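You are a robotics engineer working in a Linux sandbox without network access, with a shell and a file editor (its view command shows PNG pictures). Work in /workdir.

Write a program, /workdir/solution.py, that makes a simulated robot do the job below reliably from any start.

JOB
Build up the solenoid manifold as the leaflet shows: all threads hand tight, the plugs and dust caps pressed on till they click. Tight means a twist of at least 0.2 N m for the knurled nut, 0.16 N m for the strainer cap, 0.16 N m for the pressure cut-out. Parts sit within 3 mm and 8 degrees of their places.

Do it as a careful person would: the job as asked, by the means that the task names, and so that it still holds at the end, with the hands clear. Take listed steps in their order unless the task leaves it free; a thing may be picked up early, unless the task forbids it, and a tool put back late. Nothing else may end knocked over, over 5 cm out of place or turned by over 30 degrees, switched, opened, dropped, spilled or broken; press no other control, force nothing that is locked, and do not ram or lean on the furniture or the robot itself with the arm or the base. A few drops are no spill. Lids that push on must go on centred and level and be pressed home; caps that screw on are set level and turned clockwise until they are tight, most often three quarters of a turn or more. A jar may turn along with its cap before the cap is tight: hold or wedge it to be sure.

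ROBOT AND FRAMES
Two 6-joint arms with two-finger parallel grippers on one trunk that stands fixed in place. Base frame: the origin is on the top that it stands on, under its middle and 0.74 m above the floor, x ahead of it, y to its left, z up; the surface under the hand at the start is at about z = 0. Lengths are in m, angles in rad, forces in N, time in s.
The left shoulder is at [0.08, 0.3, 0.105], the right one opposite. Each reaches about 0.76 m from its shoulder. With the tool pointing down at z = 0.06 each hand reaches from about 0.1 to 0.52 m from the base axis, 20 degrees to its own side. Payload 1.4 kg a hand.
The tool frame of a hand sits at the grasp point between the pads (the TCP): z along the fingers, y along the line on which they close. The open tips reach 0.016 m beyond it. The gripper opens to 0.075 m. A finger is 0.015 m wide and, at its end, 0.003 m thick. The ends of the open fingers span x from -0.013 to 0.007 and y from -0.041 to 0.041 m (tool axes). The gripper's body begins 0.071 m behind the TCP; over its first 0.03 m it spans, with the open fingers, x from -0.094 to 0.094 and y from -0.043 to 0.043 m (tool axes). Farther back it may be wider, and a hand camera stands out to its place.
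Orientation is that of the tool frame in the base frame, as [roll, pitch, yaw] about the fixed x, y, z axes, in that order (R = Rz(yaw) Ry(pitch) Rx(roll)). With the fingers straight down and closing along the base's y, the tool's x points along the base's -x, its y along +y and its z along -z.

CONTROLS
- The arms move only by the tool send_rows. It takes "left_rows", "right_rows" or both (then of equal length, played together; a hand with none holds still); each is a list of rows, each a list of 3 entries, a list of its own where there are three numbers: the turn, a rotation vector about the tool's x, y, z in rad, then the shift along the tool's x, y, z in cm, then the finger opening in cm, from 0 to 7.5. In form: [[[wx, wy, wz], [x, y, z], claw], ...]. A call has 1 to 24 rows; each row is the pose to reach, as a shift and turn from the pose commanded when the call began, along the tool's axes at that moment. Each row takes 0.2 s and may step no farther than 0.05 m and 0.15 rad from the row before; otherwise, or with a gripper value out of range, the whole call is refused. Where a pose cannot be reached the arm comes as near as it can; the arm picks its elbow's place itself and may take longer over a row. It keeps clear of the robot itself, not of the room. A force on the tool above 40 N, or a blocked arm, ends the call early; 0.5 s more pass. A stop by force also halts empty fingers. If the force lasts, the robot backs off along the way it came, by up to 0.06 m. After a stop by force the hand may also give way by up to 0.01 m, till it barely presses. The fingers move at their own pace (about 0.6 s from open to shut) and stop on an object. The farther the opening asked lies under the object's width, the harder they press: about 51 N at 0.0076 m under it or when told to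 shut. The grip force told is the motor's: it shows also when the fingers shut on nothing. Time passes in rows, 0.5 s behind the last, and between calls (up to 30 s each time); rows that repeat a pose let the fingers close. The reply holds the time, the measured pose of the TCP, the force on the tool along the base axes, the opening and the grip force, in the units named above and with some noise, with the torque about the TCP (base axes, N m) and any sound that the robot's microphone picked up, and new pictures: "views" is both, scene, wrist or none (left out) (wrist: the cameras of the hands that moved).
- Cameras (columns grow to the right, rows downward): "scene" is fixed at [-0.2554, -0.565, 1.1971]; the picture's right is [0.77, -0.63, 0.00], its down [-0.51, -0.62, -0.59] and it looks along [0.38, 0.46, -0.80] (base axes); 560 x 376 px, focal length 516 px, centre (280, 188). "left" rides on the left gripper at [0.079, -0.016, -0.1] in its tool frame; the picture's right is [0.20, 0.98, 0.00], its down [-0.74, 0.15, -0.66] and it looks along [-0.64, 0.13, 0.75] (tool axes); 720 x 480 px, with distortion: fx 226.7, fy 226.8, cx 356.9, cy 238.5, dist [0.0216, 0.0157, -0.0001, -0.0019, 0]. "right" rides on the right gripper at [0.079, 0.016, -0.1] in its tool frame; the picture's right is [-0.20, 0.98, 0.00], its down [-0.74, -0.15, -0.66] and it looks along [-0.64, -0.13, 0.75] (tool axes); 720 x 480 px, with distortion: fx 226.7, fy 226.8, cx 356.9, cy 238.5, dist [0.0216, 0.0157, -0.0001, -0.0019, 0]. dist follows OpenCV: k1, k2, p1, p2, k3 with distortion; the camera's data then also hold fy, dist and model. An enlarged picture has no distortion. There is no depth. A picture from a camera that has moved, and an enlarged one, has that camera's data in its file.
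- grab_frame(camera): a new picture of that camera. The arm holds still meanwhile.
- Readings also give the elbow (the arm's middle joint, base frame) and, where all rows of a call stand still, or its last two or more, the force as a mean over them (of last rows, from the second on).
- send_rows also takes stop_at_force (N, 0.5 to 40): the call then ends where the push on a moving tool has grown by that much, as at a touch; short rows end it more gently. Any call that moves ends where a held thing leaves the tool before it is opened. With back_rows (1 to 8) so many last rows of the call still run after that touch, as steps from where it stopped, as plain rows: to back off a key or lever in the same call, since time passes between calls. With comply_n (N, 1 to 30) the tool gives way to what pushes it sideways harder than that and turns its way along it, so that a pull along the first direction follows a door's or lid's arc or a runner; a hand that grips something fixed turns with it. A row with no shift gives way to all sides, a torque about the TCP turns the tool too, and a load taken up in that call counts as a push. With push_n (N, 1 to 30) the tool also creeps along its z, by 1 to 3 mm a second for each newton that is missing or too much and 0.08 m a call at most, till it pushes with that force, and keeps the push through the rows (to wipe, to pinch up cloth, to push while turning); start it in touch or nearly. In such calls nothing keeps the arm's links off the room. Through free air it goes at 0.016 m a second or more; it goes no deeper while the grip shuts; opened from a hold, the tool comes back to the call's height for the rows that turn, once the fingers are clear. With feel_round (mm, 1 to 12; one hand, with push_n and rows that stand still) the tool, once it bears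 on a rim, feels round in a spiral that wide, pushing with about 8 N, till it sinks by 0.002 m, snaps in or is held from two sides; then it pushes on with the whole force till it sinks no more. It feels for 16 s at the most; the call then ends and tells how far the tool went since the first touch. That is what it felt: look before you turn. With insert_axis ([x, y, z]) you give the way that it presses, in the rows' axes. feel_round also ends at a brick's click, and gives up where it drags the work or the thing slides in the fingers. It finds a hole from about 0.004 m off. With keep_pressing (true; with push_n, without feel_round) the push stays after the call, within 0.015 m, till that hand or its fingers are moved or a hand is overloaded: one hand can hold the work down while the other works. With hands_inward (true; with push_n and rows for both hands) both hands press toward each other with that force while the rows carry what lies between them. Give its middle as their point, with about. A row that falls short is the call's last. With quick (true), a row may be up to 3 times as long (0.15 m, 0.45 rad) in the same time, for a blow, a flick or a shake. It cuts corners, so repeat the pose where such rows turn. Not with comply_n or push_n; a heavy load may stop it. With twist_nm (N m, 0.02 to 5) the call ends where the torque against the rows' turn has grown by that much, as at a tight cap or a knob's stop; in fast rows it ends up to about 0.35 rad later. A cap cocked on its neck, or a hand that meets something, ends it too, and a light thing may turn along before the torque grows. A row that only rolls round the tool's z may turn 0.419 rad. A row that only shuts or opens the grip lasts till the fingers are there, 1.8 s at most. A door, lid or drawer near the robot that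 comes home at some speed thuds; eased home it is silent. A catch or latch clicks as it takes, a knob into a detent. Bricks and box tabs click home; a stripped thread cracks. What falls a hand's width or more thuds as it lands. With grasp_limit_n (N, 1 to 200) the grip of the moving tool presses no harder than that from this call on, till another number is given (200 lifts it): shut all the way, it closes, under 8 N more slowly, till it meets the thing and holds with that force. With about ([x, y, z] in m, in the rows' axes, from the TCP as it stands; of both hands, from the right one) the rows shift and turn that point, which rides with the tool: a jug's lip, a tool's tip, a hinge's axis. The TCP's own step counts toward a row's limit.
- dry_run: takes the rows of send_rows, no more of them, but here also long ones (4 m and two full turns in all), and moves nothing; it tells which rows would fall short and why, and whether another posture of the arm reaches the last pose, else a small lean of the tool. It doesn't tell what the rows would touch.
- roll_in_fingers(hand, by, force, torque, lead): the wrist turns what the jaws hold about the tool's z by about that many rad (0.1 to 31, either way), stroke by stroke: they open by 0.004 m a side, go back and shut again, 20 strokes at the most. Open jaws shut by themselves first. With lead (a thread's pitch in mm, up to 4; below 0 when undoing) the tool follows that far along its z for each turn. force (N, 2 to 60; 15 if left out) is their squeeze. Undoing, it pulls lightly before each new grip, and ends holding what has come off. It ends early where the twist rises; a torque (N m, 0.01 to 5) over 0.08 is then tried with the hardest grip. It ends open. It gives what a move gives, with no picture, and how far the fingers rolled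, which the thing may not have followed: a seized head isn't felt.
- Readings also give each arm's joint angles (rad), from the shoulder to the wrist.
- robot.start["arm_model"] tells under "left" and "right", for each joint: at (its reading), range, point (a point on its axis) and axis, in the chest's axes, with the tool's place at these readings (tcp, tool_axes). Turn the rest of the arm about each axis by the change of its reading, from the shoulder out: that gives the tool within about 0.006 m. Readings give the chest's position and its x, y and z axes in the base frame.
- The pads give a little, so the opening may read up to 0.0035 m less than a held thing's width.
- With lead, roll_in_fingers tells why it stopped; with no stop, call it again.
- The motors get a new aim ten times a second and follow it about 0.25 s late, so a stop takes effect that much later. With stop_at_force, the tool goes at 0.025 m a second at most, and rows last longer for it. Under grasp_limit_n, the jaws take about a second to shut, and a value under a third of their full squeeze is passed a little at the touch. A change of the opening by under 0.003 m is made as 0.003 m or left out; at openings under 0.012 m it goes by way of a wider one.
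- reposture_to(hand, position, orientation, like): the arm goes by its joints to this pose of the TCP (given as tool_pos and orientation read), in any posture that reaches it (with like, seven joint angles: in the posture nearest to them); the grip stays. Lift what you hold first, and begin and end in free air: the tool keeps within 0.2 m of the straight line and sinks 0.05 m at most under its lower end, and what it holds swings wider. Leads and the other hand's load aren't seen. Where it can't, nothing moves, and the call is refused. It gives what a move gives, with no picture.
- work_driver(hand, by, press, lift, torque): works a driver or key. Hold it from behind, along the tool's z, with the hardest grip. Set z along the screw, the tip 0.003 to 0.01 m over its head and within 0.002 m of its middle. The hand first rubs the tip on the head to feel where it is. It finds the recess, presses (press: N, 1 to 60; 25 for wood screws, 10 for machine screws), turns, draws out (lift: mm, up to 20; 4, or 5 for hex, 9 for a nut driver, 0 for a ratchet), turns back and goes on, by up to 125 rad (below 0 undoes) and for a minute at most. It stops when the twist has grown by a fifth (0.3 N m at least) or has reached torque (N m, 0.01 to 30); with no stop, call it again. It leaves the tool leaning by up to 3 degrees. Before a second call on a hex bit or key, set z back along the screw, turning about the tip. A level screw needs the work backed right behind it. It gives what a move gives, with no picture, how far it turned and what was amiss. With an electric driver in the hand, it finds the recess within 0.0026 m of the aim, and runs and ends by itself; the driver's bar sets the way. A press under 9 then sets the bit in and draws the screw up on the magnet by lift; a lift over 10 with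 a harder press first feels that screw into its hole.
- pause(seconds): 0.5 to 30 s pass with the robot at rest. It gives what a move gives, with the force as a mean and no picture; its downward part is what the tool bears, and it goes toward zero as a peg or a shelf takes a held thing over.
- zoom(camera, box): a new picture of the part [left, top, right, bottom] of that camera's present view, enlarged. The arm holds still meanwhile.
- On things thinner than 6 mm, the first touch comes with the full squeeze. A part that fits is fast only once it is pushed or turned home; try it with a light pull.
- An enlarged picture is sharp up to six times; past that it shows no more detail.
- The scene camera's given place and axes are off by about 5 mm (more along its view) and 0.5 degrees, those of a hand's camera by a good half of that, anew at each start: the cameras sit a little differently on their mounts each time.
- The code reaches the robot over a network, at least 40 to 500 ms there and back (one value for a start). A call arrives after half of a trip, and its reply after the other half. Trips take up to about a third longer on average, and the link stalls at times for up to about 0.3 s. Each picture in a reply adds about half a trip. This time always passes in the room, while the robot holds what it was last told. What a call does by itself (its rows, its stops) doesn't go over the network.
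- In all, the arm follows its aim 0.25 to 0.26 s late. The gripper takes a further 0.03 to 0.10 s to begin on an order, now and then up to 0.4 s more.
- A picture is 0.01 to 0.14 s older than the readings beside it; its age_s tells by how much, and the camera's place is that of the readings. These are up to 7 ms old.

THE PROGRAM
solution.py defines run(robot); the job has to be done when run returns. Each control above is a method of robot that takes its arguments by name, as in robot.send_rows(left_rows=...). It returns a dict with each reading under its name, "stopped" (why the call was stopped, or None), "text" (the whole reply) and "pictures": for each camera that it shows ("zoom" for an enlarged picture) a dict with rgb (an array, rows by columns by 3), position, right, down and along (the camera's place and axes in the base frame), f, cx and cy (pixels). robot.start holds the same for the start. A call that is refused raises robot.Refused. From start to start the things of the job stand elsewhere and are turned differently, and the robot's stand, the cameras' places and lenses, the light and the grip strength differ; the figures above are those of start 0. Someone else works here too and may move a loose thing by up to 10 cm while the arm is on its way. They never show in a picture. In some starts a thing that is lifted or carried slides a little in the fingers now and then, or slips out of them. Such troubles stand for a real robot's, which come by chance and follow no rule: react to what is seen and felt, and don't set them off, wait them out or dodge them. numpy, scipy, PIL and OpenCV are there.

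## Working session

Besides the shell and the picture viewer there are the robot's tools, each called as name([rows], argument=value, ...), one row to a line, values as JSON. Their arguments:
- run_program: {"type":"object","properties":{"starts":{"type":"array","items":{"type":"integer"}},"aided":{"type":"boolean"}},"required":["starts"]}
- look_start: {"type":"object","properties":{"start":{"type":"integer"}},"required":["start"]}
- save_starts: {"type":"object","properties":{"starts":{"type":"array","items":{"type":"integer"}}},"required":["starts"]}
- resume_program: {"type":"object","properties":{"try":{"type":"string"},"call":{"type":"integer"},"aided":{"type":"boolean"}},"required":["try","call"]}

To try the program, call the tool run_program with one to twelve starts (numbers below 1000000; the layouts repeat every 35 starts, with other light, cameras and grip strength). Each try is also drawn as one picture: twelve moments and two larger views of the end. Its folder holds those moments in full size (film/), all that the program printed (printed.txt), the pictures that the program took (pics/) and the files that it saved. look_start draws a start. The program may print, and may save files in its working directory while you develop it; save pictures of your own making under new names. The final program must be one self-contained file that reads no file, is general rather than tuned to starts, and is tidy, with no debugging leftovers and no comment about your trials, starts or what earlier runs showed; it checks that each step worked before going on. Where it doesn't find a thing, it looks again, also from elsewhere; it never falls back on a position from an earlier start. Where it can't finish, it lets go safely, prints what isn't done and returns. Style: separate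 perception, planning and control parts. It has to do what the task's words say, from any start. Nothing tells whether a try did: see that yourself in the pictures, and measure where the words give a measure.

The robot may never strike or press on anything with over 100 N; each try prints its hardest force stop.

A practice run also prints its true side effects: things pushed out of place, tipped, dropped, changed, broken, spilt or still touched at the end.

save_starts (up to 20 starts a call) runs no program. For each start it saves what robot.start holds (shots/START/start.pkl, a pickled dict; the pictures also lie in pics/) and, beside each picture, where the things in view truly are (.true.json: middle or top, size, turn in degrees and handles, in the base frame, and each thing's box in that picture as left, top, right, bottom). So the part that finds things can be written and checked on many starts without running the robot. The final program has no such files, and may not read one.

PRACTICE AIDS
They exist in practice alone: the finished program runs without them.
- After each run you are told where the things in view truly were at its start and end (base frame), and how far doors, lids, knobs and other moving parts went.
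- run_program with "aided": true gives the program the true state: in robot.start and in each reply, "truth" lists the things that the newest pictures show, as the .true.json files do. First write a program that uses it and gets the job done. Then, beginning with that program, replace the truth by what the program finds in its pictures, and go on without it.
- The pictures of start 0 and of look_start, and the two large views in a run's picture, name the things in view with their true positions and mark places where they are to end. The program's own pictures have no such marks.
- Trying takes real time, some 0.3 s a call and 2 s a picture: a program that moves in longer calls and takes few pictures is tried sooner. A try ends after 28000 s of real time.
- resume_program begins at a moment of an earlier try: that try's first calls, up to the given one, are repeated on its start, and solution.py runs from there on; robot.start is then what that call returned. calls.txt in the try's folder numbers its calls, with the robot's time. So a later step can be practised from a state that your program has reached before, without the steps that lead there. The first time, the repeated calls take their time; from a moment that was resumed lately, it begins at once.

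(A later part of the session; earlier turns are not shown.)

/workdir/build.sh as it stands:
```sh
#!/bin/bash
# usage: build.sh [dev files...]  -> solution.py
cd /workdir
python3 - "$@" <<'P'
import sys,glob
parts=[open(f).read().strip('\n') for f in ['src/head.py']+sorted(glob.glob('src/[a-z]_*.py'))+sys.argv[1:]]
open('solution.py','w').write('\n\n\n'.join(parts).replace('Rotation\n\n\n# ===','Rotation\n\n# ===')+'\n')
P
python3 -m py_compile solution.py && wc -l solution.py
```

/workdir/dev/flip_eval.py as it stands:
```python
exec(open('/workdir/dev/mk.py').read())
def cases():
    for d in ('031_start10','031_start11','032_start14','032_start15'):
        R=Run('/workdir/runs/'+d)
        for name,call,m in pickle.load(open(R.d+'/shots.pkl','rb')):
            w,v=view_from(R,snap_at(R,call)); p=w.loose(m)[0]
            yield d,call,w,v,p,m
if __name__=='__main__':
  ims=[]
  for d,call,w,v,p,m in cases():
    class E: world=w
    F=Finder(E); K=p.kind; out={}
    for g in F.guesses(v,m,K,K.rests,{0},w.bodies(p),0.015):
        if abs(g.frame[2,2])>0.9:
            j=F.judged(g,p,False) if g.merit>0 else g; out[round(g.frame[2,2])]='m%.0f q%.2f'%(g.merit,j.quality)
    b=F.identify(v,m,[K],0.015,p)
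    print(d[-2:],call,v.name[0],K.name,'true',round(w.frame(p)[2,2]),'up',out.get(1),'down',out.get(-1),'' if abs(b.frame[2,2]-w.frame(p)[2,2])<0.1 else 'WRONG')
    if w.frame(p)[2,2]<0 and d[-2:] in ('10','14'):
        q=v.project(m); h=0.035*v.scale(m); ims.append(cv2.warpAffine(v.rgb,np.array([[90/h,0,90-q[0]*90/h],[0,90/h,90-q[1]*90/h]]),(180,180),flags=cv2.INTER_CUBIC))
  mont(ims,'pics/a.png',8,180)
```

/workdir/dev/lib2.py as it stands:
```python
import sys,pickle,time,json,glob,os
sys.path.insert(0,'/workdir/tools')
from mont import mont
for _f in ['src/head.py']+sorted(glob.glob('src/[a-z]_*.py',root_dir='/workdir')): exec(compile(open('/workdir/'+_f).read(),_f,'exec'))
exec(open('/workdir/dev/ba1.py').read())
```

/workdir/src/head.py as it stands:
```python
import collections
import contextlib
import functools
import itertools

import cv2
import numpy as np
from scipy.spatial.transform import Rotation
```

```bash
cd /workdir && cat dev/mk.py dev/rl.py dev/logging_layer.py dev/ident_eval.py; nproc; ls runs | tail -30
```

```text
exec(open('/workdir/dev/rl.py').read())
KB={k.name:k for k in KINDS}
def world_from(R,snap):
    w=World(R.rec['start'])
    w.joints.update(snap.get('all_joints') or snap['joints']); w.gaps.update(snap['gaps'])
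    for k,v in snap['values'].items(): w.belief.values[k]=v.copy()
    w.belief.covariance*=0.003
    tiny=spread_of(1*MM,0.5*DEG)
    for name,parent,f in snap['things']:
        t=w.manifold if name=='manifold' else w.leaflet if name=='leaflet' else next(p for p in w.missing() if p.kind.name==name)
        w.put(t,parent,inv(w.origin(parent).frame)@f,tiny)
        if parent in SIDES: t.grasp=t.kind.grasps[0]
        if parent=='manifold' and t.kind:
            t.step=min((s for s in STEPS if s.kind is t.kind),key=lambda s:np.linalg.norm(w.seat(s,s.seat)[:3,3]-f[:3,3]))
    return w
def view_from(R,snap,w=None):
    w=w or world_from(R,snap); v=R.view(snap); v.name=snap['name']
    v.robot=[b for side in SIDES for b in w.arm_bodies(side) if side!=v.name or b.shape not in (HAND,LIMB_SHAPES[4])]
    if v.name in SIDES: v.robot.append(Body(PALM,w.origin(v.name).frame))
    return w,v
def snap_at(R,call): return next(s for s in R.rec['snaps'] if s['call']==call)
def hold_s(h): return "%s(%.3f %.3f) t%d o%.0f c%.1f" % (h.side[0], *h.tool[:2, 3], np.arccos(-h.tool[2, 2].clip(-1, 1)) / DEG * np.sign(h.tool[2, 0]), (h.opening - h.grasp.width) * 500, h.cost) + (" s%.1f" % h.stroke if h.stroke else "")
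PAL={WOOD:(200,165,110),DARK:(30,30,30),SLATE:(80,80,90),LIGHT:(215,215,215),STEEL:(150,150,150),BRASS:(190,150,40),COPPER:(200,110,60),RED:(200,30,30),GREEN:(30,130,60),BLUE:(40,60,200),ANY:(120,60,140)}
def draw(bodies,centre,span=0.25,n=360,eye=None):
    """a ray-cast picture of bodies, from above unless an eye is given"""
    centre=np.asarray(centre,float); eye=centre+np.array([-1e-3,0,1.5]) if eye is None else np.asarray(eye,float)
    a=unit(centre-eye); r=unit(np.cross(a,Z)); d=np.cross(a,r); g=np.linspace(-span/2,span/2,n)
    rays=unit((centre+g[None,:,None]*r+g[:,None,None]*d-eye).reshape(-1,3)); dep=np.full(len(rays),np.inf); im=np.full((len(rays),3),235.)*(1,0.9,0.75)
    for b in bodies:
        F=inv(b.frame); e=apply(F,eye); rr=rays@F[:3,:3].T
        for s in b.shape.solids:
            k,t,f=s.hit(e,rr); m=t<dep[k]; k,t,f=k[m],t[m],f[m]; dep[k]=t
            im[k]=np.array(PAL[s.colour])*(0.65+0.35*np.abs((s.normals[f]@b.frame[:3,:3].T)@unit(np.array([-.4,.3,.8]))))[:,None]
    im=im.reshape(n,n,3); D=np.minimum(dep,9).reshape(n,n); edge=(np.abs(np.diff(D,axis=0,prepend=D[:1]))>0.004)|(np.abs(np.diff(D,axis=1,prepend=D[:,:1]))>0.004); im[edge]*=0.4
    return im.astype(np.uint8)
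def stage_world(d,stage='inspected'):
    R=Run(d); return world_from(R,pickle.load(open(R.d+'/stages.pkl','rb'))[stage])
def why(w,p,step=None,top=6):
    """for the hopeful holds at the part's place (or seat): what is nearest"""
    r=Router(w,p)
    if step: r.add([seat_station(w,step)])
    st=r.stations[-1]; rows=[]
    names={id(MANIFOLD):'manifold',id(HOLDER):'holder',id(LEAFLET_HULL):'leaflet',id(MAST):'mast',id(PEDESTAL):'pedestal',id(FOOT_PLATE):'foot',**{id(k.hull):k.name for k in KINDS}}
    for arm in range(2):
        sp=r.spaces[arm]; tools,costs=r.hopeful_costs(st,arm,np.arange(len(r.grasps)))
        for g,s in np.argwhere(np.isfinite(costs)):
            J=sp.model.inverse(np.array([shifted(tools[g,s],h*Z) for h in np.linspace(0,st.lift,5)]))[0]; op=r.grasps[g].width+6*MM
            ab,ap=sp.distances(J,op,False,0.012); rows.append((min(ap.min(),0.02),arm,g,s,ab.min(),J,op,tools[g,s]))
    rows.sort(key=lambda x:-x[0]); print(p.kind.name,(w.middle(p)/MM).round(),'hopeful',len(rows))
    for ap,arm,g,s,ab,J,op,t in rows[:top]:
        sp=r.spaces[arm]; O=sp.obstacles; res=[]
        for b in [None]+O:
            sp.obstacles=[b] if b else []; d=sp.distances(J,op,False,0.012)[1]; res.append((d.min(),names.get(id(b.shape),'arm') if b else 'self',int(d.argmin())))
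        sp.obstacles=O; best=min(res,key=lambda x:x[0]+(x[1]!='self')*1e-6)
        print('  ',SIDES[arm][0],'w%.0f'%(r.grasps[g].width/MM),'tilt %.0f'%(np.arccos(-t[2,2])/DEG*np.sign(t[2,0])),'J',J[0].round(2),'apart %.1f above %.1f'%(ap/MM,ab/MM),best[1:])
    return rows
def part_at(w,p): return w.loose(np.r_[p,0]*MM)[0]
exec(open('/workdir/dev/lib2.py').read())
from PIL import Image
class Run:
    def __init__(s,d):
        s.d=d=glob.glob('/workdir/runs/'+d+'*')[0] if not os.path.isdir(d) else d
        s.rec=pickle.load(open(d+'/rec.pkl','rb')); s.calls=s.rec['calls']; s.fits=s.rec['fits']
        z=sorted(glob.glob(d+'/pics/*_zoom.png'),key=lambda f:int(os.path.basename(f).split('_')[0])); n=[i+1 for i,c in enumerate(s.calls) if c[0]=='zoom']
        s.files=dict(zip(n,z)); assert not z or len(n)<=len(z),(len(n),len(z))
    def rgb(s,n): return np.array(Image.open(s.files[n]).convert('RGB'))
    def pic(s,n): return dict(s.calls[n-1][3]['zoom'],rgb=s.rgb(n))
    def view(s,f):
        v=View(s.pic(f['call'])); v.camera=f['camera']; v.wood=f['wood']; return v
    def sheet(s,ns,out,cols=3,w=480):
        ims=[]
        for n in ns:
            im=s.rgb(n).copy(); cv2.putText(im,str(n),(5,30),0,1,(0,255,255),2); ims.append(im)
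        mont(ims,out,cols,w)
SHAPES={k.name:k.shape for k in KINDS}; SHAPES.update(manifold=MANIFOLD,leaflet=LEAFLET)

# ---- development logging ----
import pickle, time, traceback, builtins, os
np.set_printoptions(precision=4, suppress=True, linewidth=200)
_LOG = open("log.txt", "w", buffering=1)
_REC, _FITS, _SNAPS, _SIGHTS = [], [], [], []
def say(*a): _LOG.write(" ".join(str(x) for x in a) + "\n")
def print(*a, **k): say("##", *a); builtins.print(*a, **k)
def mmdeg(d): return " ".join("%.1f" % a for a in np.r_[d[:3] / MM, d[3:] / DEG])
def name_of(shape):
    return next((k.name for k in KINDS if k.shape is shape), "manifold" if shape is MANIFOLD else "leaflet" if shape is LEAFLET else "fingers")
class Spy:
    def __init__(s, robot): s.r, s.start, s.n, s.clock, s.truth = robot, robot.start, 0, 0, []
    def __getattr__(s, name):
        f = getattr(s.r, name)
        if name == "Refused": return f
        def call(**kw):
            r = f(**kw); s.n += 1; s.clock = r.get("clock", s.clock)
            _REC.append((name, kw, {k: v for k, v in r.items() if k != "pictures"},
                         {c: {k: v for k, v in p.items() if k != "rgb"} for c, p in (r.get("pictures") or {}).items()}))
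            if r.get("truth"): s.truth = r["truth"].get("things", []) if isinstance(r["truth"], dict) else r["truth"]
            side = "left" if "left_rows" in kw or kw.get("hand") == "left" else "right"
            if name not in ("zoom", "grab_frame", "dry_run"):
                extra = [l for l in r["text"].split("\n") if l.strip() and not l.lstrip().startswith(("left_", "right_", "clock", "chest", "left joints", "right joints", "stopped"))]
                say("[%d %.0fs]" % (s.n, s.clock), name[:4], side[0], len(kw.get(side + "_rows", [])), {k: v for k, v in kw.items() if "rows" not in k} or "",
                    "gap %.1f" % (r[side + "_grip_width"] * 1000), "g", r[side + "_finger_force"], "F", r[side + "_contact_force"], "T", r[side + "_torque"], (r["stopped"] or "")[:90], " / ".join(extra)[:300])
            else: say("[%d]" % s.n, name, kw.get("camera"))
            return r
        return call
def snapshot(world):
    return dict(joints=dict(world.joints), gaps=dict(world.gaps), values={k: v.copy() for k, v in world.belief.values.items() if not isinstance(k, Thing)},
        things=[(name_of(t.shape), t.parent, world.frame(t)) for t in (world.manifold, world.leaflet, *world.parts) if t.parent])
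def _note(self, view, shape, best, step, surprise):
    say("    fit", view.name, name_of(shape), "q%.2f n%d s%.1f |" % (best.quality, best.count, surprise), mmdeg(step))
    _FITS.append(dict(call=view.call, camera=view.camera, wood=view.wood, shape=name_of(shape), frame=best.frame, quality=best.quality, count=best.count, surprise=surprise, name=view.name, step=step,
        information=best.information, **{**snapshot(self.world), "all_joints": dict(self.world.joints), "joints": view.joints}))
Eyes.note = _note
def _wrap(cls, name, before=None, after=None):
    f = getattr(cls, name)
    def g(self, *a, **k):
        if before: before(self, *a, **k)
        t = time.process_time(); r = f(self, *a, **k)
        if after: after(self, r, time.process_time() - t, *a, **k)
        return r
    setattr(cls, name, g)
def _adopted(self, view, t, *a, **k):
    view.call = self.robot.n; _SNAPS.append(dict(call=view.call, name=view.name, camera=view.camera, wood=view.wood, **snapshot(self.world)))
_wrap(Eyes, "adopt", after=_adopted)
def _identified(self, f, t, view, place, *a, **k):
    say("    cand", view.call, (place[:2] * 1000).round(), f.kind.name, "up", f.frame[2, :3].round() + 0, "m%.0f q%.2f %s cpu %.1f" % (f.merit, f.quality, "" if f.flat else "LEAN", t))
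    _SIGHTS.append(dict(call=view.call, place=place, kind=f.kind.name, frame=f.frame, merit=f.merit, quality=f.quality, flat=f.flat))
_wrap(Finder, "identify", after=_identified)
_presence = presence
def presence(view, body, others):
    p = _presence(view, body, others); say("    presence", name_of(body.shape), "%.2f" % p); return p
_wrap(Arm, "glide", after=lambda self, r, t, tool, *a, **k: say("    miss", mmdeg(difference(self.tool, tool))))
_wrap(Arm, "travel", after=lambda self, r, t, goal, *a, **k: say("    arrive", ((self.joints - goal) * 1000).round(), "cpu %.1f" % t))
def _hold(h): return "%s(%.3f %.3f) t%d o%.0f c%.1f" % (h.side[0], *h.tool[:2, 3], np.arccos(-h.tool[2, 2].clip(-1, 1)) / DEG * np.sign(h.tool[2, 0]), (h.opening - h.grasp.width) * 500, h.cost) + (" s%.1f" % h.stroke if h.stroke else "")
_wrap(Router, "plan", after=lambda self, H, t, *a, **k: say("  plan", self.kind.name, "cpu %.1f" % t, " | ".join(map(_hold, H))))
for _c, _n in [(Scout, "inspect"), (Scout, "looks_seated")] + [(Handler, n) for n in ("grasp", "carry", "set_down", "fit_on", "clear", "make_room")]:
    _wrap(_c, _n, before=lambda self, *a, _n=_n, **k: (lambda part: say("==", _n, part.kind.name, part.parent and (self.world.middle(part) * 1000).round(1), "%.0fs" % self.eyes.robot.clock))(next(x for x in a if isinstance(x, Thing))))
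_wrap(Scout, "search", before=lambda self, *a, **k: say("== search", k, [p.kind.name for p in self.world.missing()]), after=lambda self, r, t, *a, **k: say("== searched; missing", [p.kind.name for p in self.world.missing()]))
def truth_near(robot, point):
    T = [t for t in robot.truth if "centre" in t and np.linalg.norm((np.array(t["centre"]) - point)[:2]) < 0.025 and t["centre"][2] > 0.03]
    return " ; ".join("%s %s y%s t%s %s" % (t["name"], t["centre"], t["yaw"], t["tilt"], t["foot_top_z"]) for t in T[-9:])
def _at(self, tag):
    f = inv(self.world.seat(self.step, 0)) @ self.arm.tool @ self.in_hand
    say("    AT", tag, (f[:3, 3] / MM).round(1), "tilt", (f[:2, 2] / DEG).round(1), "turn %.2f" % self.turn)
for _n in ("hover", "lower", "stir", "press", "stroke", "regrip", "poke"):
    _wrap(Seating, _n, before=(lambda self, *a, **k: _at(self, "caught")) if _n == "stir" else None, after=None if _n == "poke" else lambda self, r, t, *a, _n=_n, **k: _at(self, "%s %s" % (_n, "" if r is None else r)))
def _seated(self, r, t, side, part):
    f = self.world.belief.values[part]
    say("  SEATED", part.kind.name, r, (f[:3, 3] / MM).round(1), (rotvec(f) / DEG).round(1), "sd %.1f" % (np.sqrt(self.world.belief.spread(self.world.belief.pose(part))[2, 2]) / MM), "TRUTH", truth_near(self.robot, self.world.middle(part)))
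_wrap(Scout, "looks_seated", after=_seated)
_wrap(Job, "do", before=lambda self, step: say("#### step", STEPS.index(step) + 1, step.kind.name, "%.0fs" % self.scout.robot.clock), after=lambda self, r, t, step: (say("#### done", step.kind.name, r, "cpu %.0f" % t), dump(self)))
_wrap(Trouble, "__init__", before=lambda self, *a: say("!! TROUBLE", str(a[0])[:100], "<", " < ".join(f.name for f in traceback.extract_stack()[::-1] if f.name not in ("g", "<lambda>"))[:110]))
def dump(job):
    pickle.dump(dict(start=job.scout.robot.start, calls=_REC, fits=_FITS, snaps=_SNAPS, sights=_SIGHTS, end=snapshot(job.world)), open("rec.pkl", "wb"))
def run(robot):
    job = Job(Spy(robot))
    try:
        try: job.build()
        except Trouble as trouble: print(f"Gave up: {trouble}.")
        finally: job.finish()
    except Exception: print(traceback.format_exc()[-700:])
    print("end %.0fs cpu %.0f" % (job.scout.robot.clock, time.process_time())); dump(job)
exec(open('/workdir/dev/mk.py').read())
__name__='x'; exec(open('/workdir/dev/surv_eval.py').read().split('\n',1)[1]); __name__='__main__'
class E0: pass
def finder_for(R,call):
    w,v=view_from(R,snap_at(R,call)); e=E0(); e.world=w; return Finder(e),w,v
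def evaluate(d):
    R=Run(d); T=truths(R); out=[]
    # gauge
    errs=[]
    for name,parent,f in R.rec['end']['things']:
        if name in KB:
            c=apply(f,KB[name].hull.middle); t=min(T,key=lambda t:np.linalg.norm(t['centre']-c)); errs.append(c-t['centre'])
    g=np.median(errs,0)*(1,1,0)
    for s in R.rec['sights']:
        F,w,v=finder_for(R,s['call']); place=s['place']; kind=KB[s['kind']]
        me=next((p for p in w.loose(place,0.002) if p.kind is kind),None)
        t0=time.process_time()
        kinds=[kind] if me else [k for k in KINDS if k.colour==kind.colour]
        f=F.identify(v,place,kinds,0.018,me)
        c=apply(f.frame,f.kind.hull.middle)
        C=[t for t in T if t['name']==NAME.get(f.kind.name,f.kind.name)]; t=min(C,key=lambda t:np.linalg.norm(t['centre']+g-c))
        e=c-g-t['centre']; tilt=np.arccos(f.frame[2,2].clip(-1,1))/DEG
        ok=np.linalg.norm(e)<0.014 or (f.kind.name=='blue dust cap' and f.merit>250)
        right=ok and abs(tilt-t['tilt'])<8 and (abs(e[2])<2.5*MM)
        out.append(dict(run=d,call=s['call'],cam=v.name,kind=f.kind.name,merit=f.merit,q=f.quality,flat=f.flat,ok=ok,right=right,e=e,tilt=tilt,ttilt=t['tilt'],frame=f.frame,cpu=time.process_time()-t0,me=bool(me)))
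    return out
if len(sys.argv)>1:
    import multiprocessing as mp
    cv2.setNumThreads(1)
    with mp.Pool(2) as p: res=sum(p.map(evaluate,sys.argv[1:]),[])
    pickle.dump(res,open('/tmp/ident.pkl','wb'))
2
024_start3
024_start7
024_start8
024_start9
025_start7
026_start0
026_start13
026_start2
026_start8
027_start0
027_start1
027_start12
027_start13
027_start2
027_start3
027_start4
027_start5
027_start6
027_start7
027_start8
027_start9
028_start0
028_start1
029_start0
030_start10
030_start11
031_start10
031_start11
032_start14
032_start15
```

```bash
cd /workdir && ./build.sh dev/logging_layer.py && time python3 dev/flip_eval.py
```

```text
2616 solution.py
10 75 r red dust cap true 1 up m405 q0.90 down m420 q0.43 
10 77 r red dust cap true 1 up m409 q0.89 down m426 q0.45 
10 79 r red dust cap true 1 up m415 q0.89 down m425 q0.45 
10 81 s red dust cap true 1 up m410 q0.98 down m408 q0.49 
10 83 r blue dust cap true 1 up m412 q0.87 down m427 q0.41 
10 85 r blue dust cap true 1 up m415 q0.88 down m424 q0.41 
10 87 r blue dust cap true 1 up m413 q0.86 down m429 q0.42 
10 89 s blue dust cap true 1 up m378 q0.97 down m375 q0.45 
10 247 r knurled nut true -1 up m385 q0.36 down m402 q0.38 
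10 249 r knurled nut true -1 up m406 q0.44 down m422 q0.46 
10 251 r knurled nut true -1 up m432 q0.56 down m449 q0.51 
10 253 s knurled nut true -1 up m317 q0.60 down m322 q0.56 WRONG
10 320 l strainer cap true -1 up m1179 q0.80 down m1257 q0.69 WRONG
10 322 l strainer cap true -1 up m1191 q0.81 down m1243 q0.70 WRONG
10 324 l strainer cap true -1 up m1204 q0.83 down m1250 q0.72 WRONG
10 326 s strainer cap true -1 up m795 q0.84 down m775 q0.80 WRONG
11 62 r red dust cap true 1 up m390 q0.84 down m418 q0.39 
11 64 r red dust cap true 1 up m407 q0.82 down m420 q0.40 
11 66 r red dust cap true 1 up m416 q0.82 down m427 q0.36 
11 68 s red dust cap true 1 up m357 q0.97 down m363 q0.50 
11 70 r blue dust cap true 1 up m403 q0.85 down m419 q0.35 
11 72 r blue dust cap true 1 up m415 q0.87 down m424 q0.37 
11 74 r blue dust cap true 1 up m406 q0.85 down m422 q0.38 
11 76 s blue dust cap true 1 up m340 q0.95 down m336 q0.47 
11 152 l knurled nut true -1 up m658 q0.76 down m602 q0.61 WRONG
11 154 l knurled nut true -1 up m645 q0.59 down m632 q0.61 
11 156 l knurled nut true -1 up m649 q0.73 down m650 q0.62 WRONG
11 158 s knurled nut true -1 up m450 q0.81 down m451 q0.55 WRONG
11 204 l strainer cap true -1 up m1188 q0.83 down m1193 q0.52 WRONG
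11 206 l strainer cap true -1 up m1054 q0.82 down m1062 q0.46 WRONG
11 208 l strainer cap true -1 up m1244 q0.88 down m1281 q0.48 WRONG
11 210 s strainer cap true -1 up m882 q0.93 down m908 q0.54 WRONG
14 118 r red dust cap true -1 up m407 q0.74 down m399 q0.30 WRONG
14 121 r red dust cap true -1 up m330 q0.87 down m353 q0.40 WRONG
14 123 r red dust cap true -1 up m395 q0.87 down m393 q0.42 WRONG
14 125 s red dust cap true -1 up m0 q0.00 down m0 q0.00 WRONG
14 208 r blue dust cap true -1 up m412 q0.62 down m416 q0.47 WRONG
14 210 r blue dust cap true -1 up m307 q0.56 down m335 q0.61 
14 212 r blue dust cap true -1 up m341 q0.62 down m368 q0.65 
14 214 s blue dust cap true -1 up m351 q0.96 down m352 q0.75 WRONG
14 295 r coil plug true -1 up m421 q0.12 down m722 q0.41 
14 297 r coil plug true -1 up m629 q0.66 down m649 q0.54 WRONG
14 299 r coil plug true -1 up m528 q0.24 down m809 q0.45 
14 301 s coil plug true -1 up m538 q0.39 down m945 q0.75 
14 345 l pressure cut-out true -1 up m-0 q0.00 down m168 q0.11 
14 347 l pressure cut-out true -1 up m-0 q0.00 down m151 q0.05 
14 349 l pressure cut-out true -1 up m-0 q0.00 down m189 q0.14 
14 351 s pressure cut-out true -1 up m-0 q0.00 down m325 q0.52 
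15 173 l red dust cap true -1 up m310 q0.76 down m343 q0.33 WRONG
15 175 l red dust cap true -1 up m322 q0.77 down m351 q0.34 WRONG
15 177 l red dust cap true -1 up m343 q0.78 down m356 q0.31 WRONG
15 180 s red dust cap true -1 up m395 q0.97 down m395 q0.47 WRONG
15 383 r coil plug true -1 up m343 q0.09 down m626 q0.40 
15 385 r coil plug true -1 up m544 q0.21 down m526 q0.60 
15 387 r coil plug true -1 up m416 q0.13 down m616 q0.52 
15 389 s coil plug true -1 up m0 q0.00 down m0 q0.00 WRONG
15 456 r pressure cut-out true -1 up m0 q0.00 down m68 q-0.14 
15 458 r pressure cut-out true -1 up m0 q0.00 down m87 q0.00 
15 460 r pressure cut-out true -1 up m-0 q0.00 down m91 q-0.06 
15 462 s pressure cut-out true -1 up m-0 q0.00 down m66 q-0.17 
real	1m3.453s
user	1m28.455s
sys	0m0.226s
```

```bash
cd /workdir && cat src/h_planning.py
```

```text
# =====================================================================================================================
# Planning: free paths, places to look from, and the grasps and stopovers that bring a part to its seat
# =====================================================================================================================

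FOLDED = np.array([0, -0.1, 1.6, 1.3, np.pi / 2, 0])
PARKED = FOLDED + [-1.0, 0, 0, 0, 0, 0]
SWEEP = np.array([0.45, 0.45, 0.4, 0.28, 0.22, 0.14])  # The most that any part of the hand moves per radian of a joint.
HOVER = 45 * MM


def swept(turns):
    """About how far (m) the hand moves when the joints turn by these angles."""
    return np.linalg.norm(turns * SWEEP, axis=-1)


def guard_distances(world, tools):
    """How far, at each of the tool poses, the hand stays outside the zones that the robot guards round its feet."""
    centres = GUARDED_BEADS[:, :3] @ tools[:, :3, :3].transpose(0, 2, 1) + tools[:, None, :3, 3]
    zones = [Body(GUARDED, model.foot) for model in world.models.values()]
    apart = clearances(zones, centres.reshape(-1, 3), np.tile(GUARDED_BEADS[:, 3], len(tools)), 0.04)
    return apart.reshape(len(tools), -1).min(1)


class Space:
    """The room in which one arm moves, with its hand at an opening and perhaps a part in it."""

    UNKNOWN_PARTS = 30 * MM  # Paths keep this much farther from the bench, where parts may lie unseen.

    def __init__(self, world, side, gap, without=None, parked=False, extra=()):
        self.world, self.model = world, world.models[side]
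        self.obstacles = [*world.obstacles(side, without, parked), *extra]
        self.gap, self.load, self.margin = gap, np.zeros((0, 4)), 0.02 + min(0.03, 2 * world.tool_doubt(side))
        if held := world.held(side):
            corners = apply(world.belief.values[held], held.kind.hull.corners)
            self.load = np.c_[corners, np.full(len(corners), 1 * MM)]

    def distances(self, joints, gap, loaded, most):
        """For rows of joint readings, how near the arm comes to the bench and how near to anything else."""
        links, tools = self.model.links(joints)
        hand = np.r_[hand_beads(round(gap / MM), self.model.camera_y), self.load[:len(self.load) * loaded]]
        groups = [(tools, hand), *[(links[:, link], spheres) for link, spheres in LIMB_BEADS.items()]]
        centres = np.concatenate([spheres[:, :3] @ frames[:, :3, :3].transpose(0, 2, 1) + frames[:, None, :3, 3]
                                  for frames, spheres in groups], axis=1)
        radii = np.concatenate([spheres[:, 3] for _, spheres in groups])
        apart = clearances(self.obstacles, centres.reshape(-1, 3), np.tile(radii, len(joints)), most)
        apart = apart.reshape(len(joints), -1).min(1)
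        # The robot keeps its hand, as wide as when open, off its own shoulder and upper arm.
        hand = hand_beads(round(WIDEST / MM), self.model.camera_y)
        for link, (start, end, radius) in ((0, ((0, 0, 0), (0, 0, 100), 48)), (1, LIMBS[1][0])):
            frames = np.linalg.inv(links[:, link]) @ tools
            local = (hand[:, :3] @ frames[:, :3, :3].transpose(0, 2, 1) + frames[:, None, :3, 3]) / MM
            own = (np.linalg.norm(local - np.clip(local, start, end), axis=2) - radius) * MM - hand[:, 3]
            apart = np.minimum(apart, own.min(1))
        return (centres[..., 2] - radii).min(1), apart

    def clearance(self, joints):
        """The room that rows of postures leave for travelling."""
        above, apart = self.distances(joints, self.gap, True, self.margin + 0.02)
        guarded = guard_distances(self.world, self.model.chain.forward(joints)) + self.margin - 15 * MM
        return np.min([above - self.UNKNOWN_PARTS, apart, guarded], axis=0)

    @staticmethod
    def along(path, pace):
        """Postures along a path of joint waypoints, at most a pace (m) apart, and how far along each lies."""
        lengths = np.r_[0, np.cumsum(swept(np.diff(path, axis=0)))]
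        marks = np.linspace(0, lengths[-1], 2 + int(lengths[-1] / pace))
        return np.array([np.interp(marks, lengths, column) for column in np.transpose(path)]).T, marks

    def passable(self, path, ends, rooms, growth):
        """Whether a path keeps a clearance that grows, from the room at two end postures, with the distance from them."""
        for pace in (0.06, 0.008):
            joints = self.along(path, pace)[0]
            needed = (rooms + growth * swept(joints[:, None] - ends)).min(1) - 2 * MM
            if (self.clearance(joints) < np.minimum(needed, self.margin)).any():
                return False
        return True

    def exits(self, joints):
        """Ways out of a posture into the open: straight up, toward the folded posture, or both."""
        tool = self.model.links(joints[None])[1][0]
        lifted, room = self.model.inverse(np.array([shifted(tool, height * Z) for height in (0.025, 0.05, 0.08)]))
        for way in ([joints, *lifted[:count]] for count in range(4) if (room[:count] > 0.01).all()):
            folded = np.r_[way[-1][0], FOLDED[1:5], way[-1][5]]
            yield way
            yield from ([*way, way[-1] + share * (folded - way[-1])] for share in (0.25, 0.5, 1))

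    def route(self, start, goal):
        """A free path of joint waypoints, or None."""
        ends = np.array([start, goal])
        passable = functools.partial(self.passable, ends=ends, rooms=self.clearance(ends))
        paths = [np.array([*out, *back[::-1]]) for out in self.exits(start) for back in list(self.exits(goal))]
        for path in sorted(paths, key=lambda path: swept(np.diff(path, axis=0)).sum() + 0.01 * len(path))[:150]:
            if passable(path, growth=0.12):
                return path
        for growth in (0.08, 0.02):
            if path := self.explore(start, goal, functools.partial(passable, growth=growth)):
                return path
        return None

    def explore(self, start, goal, passable):
        """Grows a tree of free steps from either end until the two meet, and cuts the corners of that path."""
        trees, (low, high) = ([[start]], [[goal]]), (self.model.chain.limits + [0.03, -0.03]).T

        def nearest(tree, posture):
            return tree[swept(np.array([way[-1] for way in tree]) - posture).argmin()]

        for turn in range(700):
            tree, other = trees[turn % 2], trees[1 - turn % 2]
            centre = tree[RANDOM.integers(len(tree))][-1]
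            aim = centre + RANDOM.random() ** 2 * (RANDOM.random() * (FOLDED - centre) + RANDOM.normal(size=6) * 0.1 / SWEEP)
            way = nearest(tree, aim)
            ahead = np.clip(way[-1] + (aim - way[-1]) * min(1, 0.08 / swept(aim - way[-1])), low, high)
            if passable([way[-1], ahead]):
                tree.append([*way, ahead])
                if passable([ahead, nearest(other, ahead)[-1]]):
                    rest, path = (tree[-1] + nearest(other, ahead)[::-1])[::-1 if turn % 2 else 1][1:], [start]
                    while rest:
                        far = next(k for k in range(len(rest))[::-1] if not k or passable([path[-1], rest[k]]))
                        rest, path = rest[far + 1:], [*path, rest[far]]
                    return path
        return None


def looking_poses(point, distances, pitches=(-30, -15, 0, 15, 30, 45)):
    """Tool poses that have a point a little beyond the finger tips, where the hand's camera sees it."""
    return np.array([pose(point, rot(yaw * DEG * Z) @ rot(pitch * DEG * Y) @ TOOL_DOWN) @ pose(-distance * Z)
                     for yaw in range(0, 360, 15) for pitch in pitches for distance in distances])


def viewpoints(world, side, point, distances, near, without=None):
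    """Postures from which a hand's camera has a free and steep view of a point, the nearest to a posture first."""
    space, model = Space(world, side, WIDEST, parked=True), world.models[side]
    tools = looking_poses(point, distances)
    joints, room = model.inverse(tools)
    eyes = (tools @ model.mount)[:, :3, 3]
    steepness = unit(eyes - point)[:, 2]
    costs = swept(joints - near) + 0.3 * np.maximum(0.8 - steepness, 0)
    bodies = [*world.bodies(without), *world.arm_bodies(other_side(side), PARKED)]
    marks = point + 0.012 * np.array([0 * Z, X, Y, -X, -Y])
    partly_hidden = []
    for k in np.argsort(costs):
        if room[k] > 0.04 and steepness[k] > 0.55 and space.clearance(joints[[k]])[0] > space.margin - 0.01:
            shown = cast(bodies, eyes[k], unit(marks - eyes[k]))[0] > np.linalg.norm(marks - eyes[k], axis=1) - 0.012
            if shown.all():
                yield joints[k]
            elif shown[0]:
                partly_hidden.append((costs[k] - shown.sum(), k))
    yield from (joints[k] for _, k in sorted(partly_hidden))


# A pose at which a part is taken or left, how far it is lifted there, and the step whose seat it is, if any.
Station = collections.namedtuple("Station", "frame lift cost step")


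class Hold(collections.namedtuple("Hold", "side station grasp spin opening stroke cost")):
    """A way to hold a part at a station; the stroke is the angle by which the hand can turn it clockwise from there."""

    @property
    def tool(self):
        return self.station.frame @ self.spin @ self.grasp.frame


def seat_station(world, step):
    return Station(world.seat(step, step.rest), max(step.mouth - step.rest + 10, 22) * MM, 0, step)


class Router:
    """Finds the cheapest chain of pick-ups and set-downs, by either arm, that ends with a part at a station."""

    MOVE = 2.5  # The cost of moving the part once.
    CONTENT = 0.5  # How much worse than hoped a hold may be before others are looked into.
    NOTCH, LONGEST_STROKE = 7.5 * DEG, 2.75

    def __init__(self, world, part, failed=(), extra=()):
        self.world, self.part, self.kind, self.failed = world, part, part.kind, failed
        self.spaces = [Space(world, side, WIDEST, part, True, extra) for side in SIDES]
        self.here, grasps = Station(world.frame(part), HOVER, 0, None), list(part.kind.grasps)
        if part.parent in SIDES:
            grasps.append(part.grasp._replace(frame=inv(world.belief.values[part]), cost=0))
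            grasps += [part.grasp._replace(cost=1)] if world.sits_as(part, part.grasp) else []
        self.begin(grasps)

    def begin(self, grasps):
        self.grasps, self.frames = grasps, np.array([grasp.frame for grasp in grasps])
        self.stations, self.costs, self.holds = [], np.zeros((0, 2, len(grasps))), {}
        self.add([self.here])

    def hopeful_costs(self, station, arm, grasps):
        """By grasps and spins: the tool poses at a station, and their costs if nothing is in the way."""
        tools = station.frame @ self.kind.spins @ self.frames[grasps, None]
        costs, model = np.full(tools.shape[:2], np.inf), self.spaces[arm].model
        level = (np.abs(tools[..., 2, 1]) < 0.42) & (tools[..., 2, 2] < -0.45)
        hand = hand_beads(40, model.camera_y)
        level[level] = (tools[level][:, 2, :3] @ hand[:, :3].T - hand[:, 3]).min(1) + tools[level][:, 2, 3] > 0.5 * MM
        if level.any():
            tilt = np.arccos(-tools[level][:, 2, 2].clip(-1, 1))
            joints, room = model.inverse(tools[level])
            room = np.minimum(room, model.inverse(pose(station.lift * Z) @ tools[level])[1])
            way = swept(joints - self.world.joints[model.side])
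            costs[level] = (np.where(room > 0.015, 0.02 / np.abs(room), np.inf) + 0.1 * np.abs(joints[:, 5])
                            + 8 * np.maximum(-0.35 - joints[:, 1], 0) + 30 * tools[level][:, 2, 1] ** 2
                            + 1.5 * np.maximum(joints[:, 0] - 1.2, 0)
                            + 3 * (1 - guard_distances(self.world, tools[level]) / 0.04) ** 2
                            + (tilt / ((15 if station.step else 60) * DEG)) ** 2
                            + np.minimum(way, 0.3) * (3 if station is self.here else 0.5))
        return tools, costs + np.array([self.grasps[k].cost for k in grasps])[:, None]

    def add(self, stations):
        every = np.arange(len(self.grasps))
        self.stations += stations
        costs = [[self.hopeful_costs(station, arm, every)[1].min(1) for arm in range(2)] for station in stations]
        self.costs = np.r_[self.costs, np.reshape(costs, (-1, 2, len(every)))]

    def failed_twice(self, side, tool):
        return sum(side == hold.side and (separation(tool, hold.tool) < (0.012, 12 * DEG)).all() for hold in self.failed) > 1

    def check(self, index, arm, grasp):
        """The best hold with a grasp at a station, now with regard to what is in the way."""
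        station, space, width = self.stations[index], self.spaces[arm], self.grasps[grasp].width
        tools, costs = (values[0] for values in self.hopeful_costs(station, arm, [grasp]))
        best = Hold(SIDES[arm], station, self.grasps[grasp], None, WIDEST, 0, np.inf)
        if station.step and station.step.method == "screw":
            return self.for_turning(best, space, costs.min())
        for spin in np.argsort(costs):
            if costs[spin] >= best.cost:
                break
            tool = tools[spin]
            if self.failed_twice(best.side, tool):
                continue
            heights = np.linspace(0, station.lift, 5)
            joints = space.model.inverse(np.array([shifted(tool, height * Z) for height in heights]))[0]
            shut = space.distances(joints[:1], width - 3 * MM, False, 0.012)[1][0] if station.step else np.inf
            for play in (4 * MM,) if station.step else (9 * MM, 5 * MM, 3 * MM):
                opening = min(width + 2 * play, WIDEST)
                above, apart = (values.min() for values in space.distances(joints, opening, False, 0.012))
                fingers = hand_beads(round(opening / MM), space.model.camera_y)
                own = clearances([Body(self.kind.hull, station.frame)], apply(tool, fingers[:, :3]), fingers[:, 3], 0.01)
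                if above < 0.5 * MM or own.min() < 0 or shut < 0.3 * MM:
                    break
                cost = costs[spin] + 3 * (1 - min(apart, play + 2 * MM, 10 * MM) / (10 * MM)) ** 2 + 0.6 * MM / above
                if apart > 0.5 * MM and cost < best.cost:
                    best = best._replace(spin=self.kind.spins[spin], opening=opening, cost=cost)
                if apart > play:
                    break
        return best

    def for_turning(self, hold, space, cost):
        """The hold from which the hand can make the longest clockwise stroke."""
        station, opening = hold.station, hold.grasp.width + 8 * MM
        spins = np.array([pose(turn=-angle * Z) for angle in np.arange(0, 2 * np.pi - 0.01, self.NOTCH)])
        tools, free = station.frame @ spins @ hold.grasp.frame, np.full(len(spins), np.isfinite(cost))
        for height in ((station.step.seat - station.step.rest) * MM, station.lift):
            joints, room = space.model.inverse(pose(height * Z) @ tools)
            free &= (room > 0.025) & (np.abs(joints[:, 5]) < 1.9)
            if free.any():
                free[free] = space.distances(joints[free], opening, False, 0.012)[1] > 3.5 * MM
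        strokes = np.array([0 if self.failed_twice(hold.side, tool) else (np.roll(free, -k).argmin() - 1) * self.NOTCH
                            for k, tool in enumerate(tools)]).clip(0, self.LONGEST_STROKE)
        best = (strokes - 0.05 * np.abs(joints[:, 5])).argmax()
        if strokes[best] < 0.35:
            return hold
        return hold._replace(spin=spins[best], opening=opening, stroke=strokes[best],
                             cost=cost + 0.5 + 1.2 / strokes[best] ** 2)

    def best_hold(self, index):
        """The best hold at one station with any grasp, or None."""
        best = None
        for arm, grasp in sorted(np.ndindex(self.costs.shape[1:]), key=lambda link: self.costs[index][link]):
            if self.costs[index, arm, grasp] >= (best.cost if best else np.inf):
                break
            hold = self.check(index, arm, grasp)
            best = hold if hold.cost < (best.cost if best else np.inf) else best
        return best

    def pick_up(self):
        """The best hold where the part lies, or None; if need be, one that is shallow, off centre or askew."""
        self.begin(self.kind.grasps)
        hopeful, hold = np.flatnonzero(np.isfinite(self.costs[0]).any(0)), self.best_hold(0)
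        if hold or not len(hopeful):
            return hold
        most = np.array([4 * MM, 0, min(6 * MM, self.kind.height / 4), 12 * DEG, 5 * DEG, 15 * DEG])
        tip, square, askew = pose(TIP * Z), [], []
        for k in RANDOM.choice(hopeful, 60 if self.kind.turned else 900):
            shares, grasp = RANDOM.uniform([-1, 0, -1, -1, -1, -1], [1, 0, 0, 1, 1, 1]), self.grasps[k]
            for grasps, way in ((square, shares * most * (1, 0, 1, 0, 1, 0)), (askew, shares * most)):
                grasps.append(Grasp(grasp.frame @ nudged(tip, way) @ inv(tip), grasp.width, 0.3 * shares @ shares))
        self.begin(askew)
        if hold := self.best_hold(0):
            grasp = next(grasp for grasp, other in zip(square, askew) if other is hold.grasp)
            return hold._replace(grasp=grasp, spin=hold.spin @ hold.grasp.frame @ inv(grasp.frame))
        return None

    def cheapest(self, goals):
        """The cheapest chain by the present costs, as (station, arm, grasp) for each pick-up and set-down."""
        arrive = np.full(len(self.stations), np.inf)
        carry = np.full(self.costs.shape[1:], np.inf)
        extra = np.array([station.cost for station in self.stations])
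        if self.part.parent in SIDES:
            carry[SIDES.index(self.part.parent), len(self.kind.grasps):] = 0
        else:
            arrive[0] = 0
        layers, best = [], (np.inf, [])
        for _ in range(5):
            taken = None
            if np.isfinite(arrive).any():
                totals = arrive[:, None, None] + self.costs + self.MOVE
                carry, taken = totals.min(0), totals.argmin(0)
            totals = (carry + self.costs).reshape(len(arrive), -1)
            arrive = totals.min(1) + extra
            layers.append((taken, totals.argmin(1)))
            station = goals[arrive[goals].argmin()]
            if arrive[station] < best[0]:
                best = (arrive[station], [])
                for taken, brought in layers[::-1]:
                    hold = divmod(brought[station], len(self.grasps))
                    best[1].insert(0, (station, *hold))
                    if taken is not None:
                        station = taken[hold]
                        best[1].insert(0, (station, *hold))
            arrive[[0, *goals]] = np.inf
            if np.isinf(arrive).all():
                break
        return best

    def solve(self, goals):
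        """Checks only what lies on the cheapest chain, until that chain holds."""
        while True:
            cost, chain = self.cheapest(goals)
            unchecked = [link for link in chain if link not in self.holds]
            if not unchecked:
                return cost, [self.holds[link] for link in chain]
            for link in unchecked:
                self.holds[link] = self.check(*link)
                self.costs[link] = max(self.holds[link].cost - self.CONTENT, self.costs[link] - 0.2)
                if np.isinf(self.costs[link]):
                    break

    def stopovers(self, toward, upright=0.0):
        """Stations on the free bench on the way to a place, with a bonus for those where the part stands upright."""
        world, here = self.world, self.here.frame[:3, 3]
        spots = GRID[::7, ::7].reshape(-1, 3)
        reach = np.min([np.linalg.norm(spots[:, :2] - model.chain.base, axis=1) for model in world.models.values()], axis=0)
        spots = spots[(reach > 0.16) & (reach < 0.42) & (spots[:, 0] > 0.07) & (np.abs(spots[:, 1]) < 0.55)]
        free = clearances(self.spaces[0].obstacles, spots, np.zeros(len(spots)), 0.12) - self.kind.hull.radius
        costs = (0.012 / np.maximum(free, 1e-4) + np.linalg.norm(spots - here, axis=1)
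                 + np.linalg.norm(spots - toward, axis=1))
        chosen = []
        for k in np.argsort(costs):
            apart = 0.045 if abs(spots[k, 1]) < 0.08 else 0.08
            if free[k] > 0.015 and all(np.linalg.norm(spots[k] - spots[other]) > apart for other in chosen):
                chosen.append(k)
        chosen = sorted(chosen, key=lambda k: costs[k] - 0.5 * (abs(spots[k, 1]) < 0.08))[:14]
        return [Station(frame, HOVER, costs[k] + upright * (frame[2, 2] < 0.9), None) for k in chosen
                for frame in resting_frames(self.kind, spots[k] * (1, 1, 0), self.kind.rests, 30)]

    def put_away(self):
        """The holds that bring the part to a free place; one that sits too deep in the hand is let go just over it."""
        places = self.stopovers(self.here.frame[:3, 3], 2 * self.MOVE)
        for drop in (0, 4 * MM, 10 * MM, 20 * MM) if self.part.parent in SIDES else (0,):
            self.add([place._replace(frame=shifted(place.frame, drop * Z)) for place in places])
            if holds := self.solve(list(range(1, len(self.stations))))[1]:
                return holds
        return []

    def plan(self, step=None):
        """The holds that bring the part to a step's seat, or to any free place on the bench; empty if there are none."""
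        if self.part.parent == "bench" and not self.best_hold(0):
            return list(filter(None, [self.pick_up()]))
        if step is None:
            return self.put_away()
        self.add([seat_station(self.world, step)])
        if self.part.step is step:
            return list(filter(None, [self.best_hold(1)]))
        cost, holds = self.solve([1])
        if cost < 2 * self.MOVE + 2 - self.MOVE * (self.part.parent in SIDES):
            return holds
        self.add(self.stopovers(self.stations[1].frame[:3, 3]))
        return self.solve([1])[1]
```

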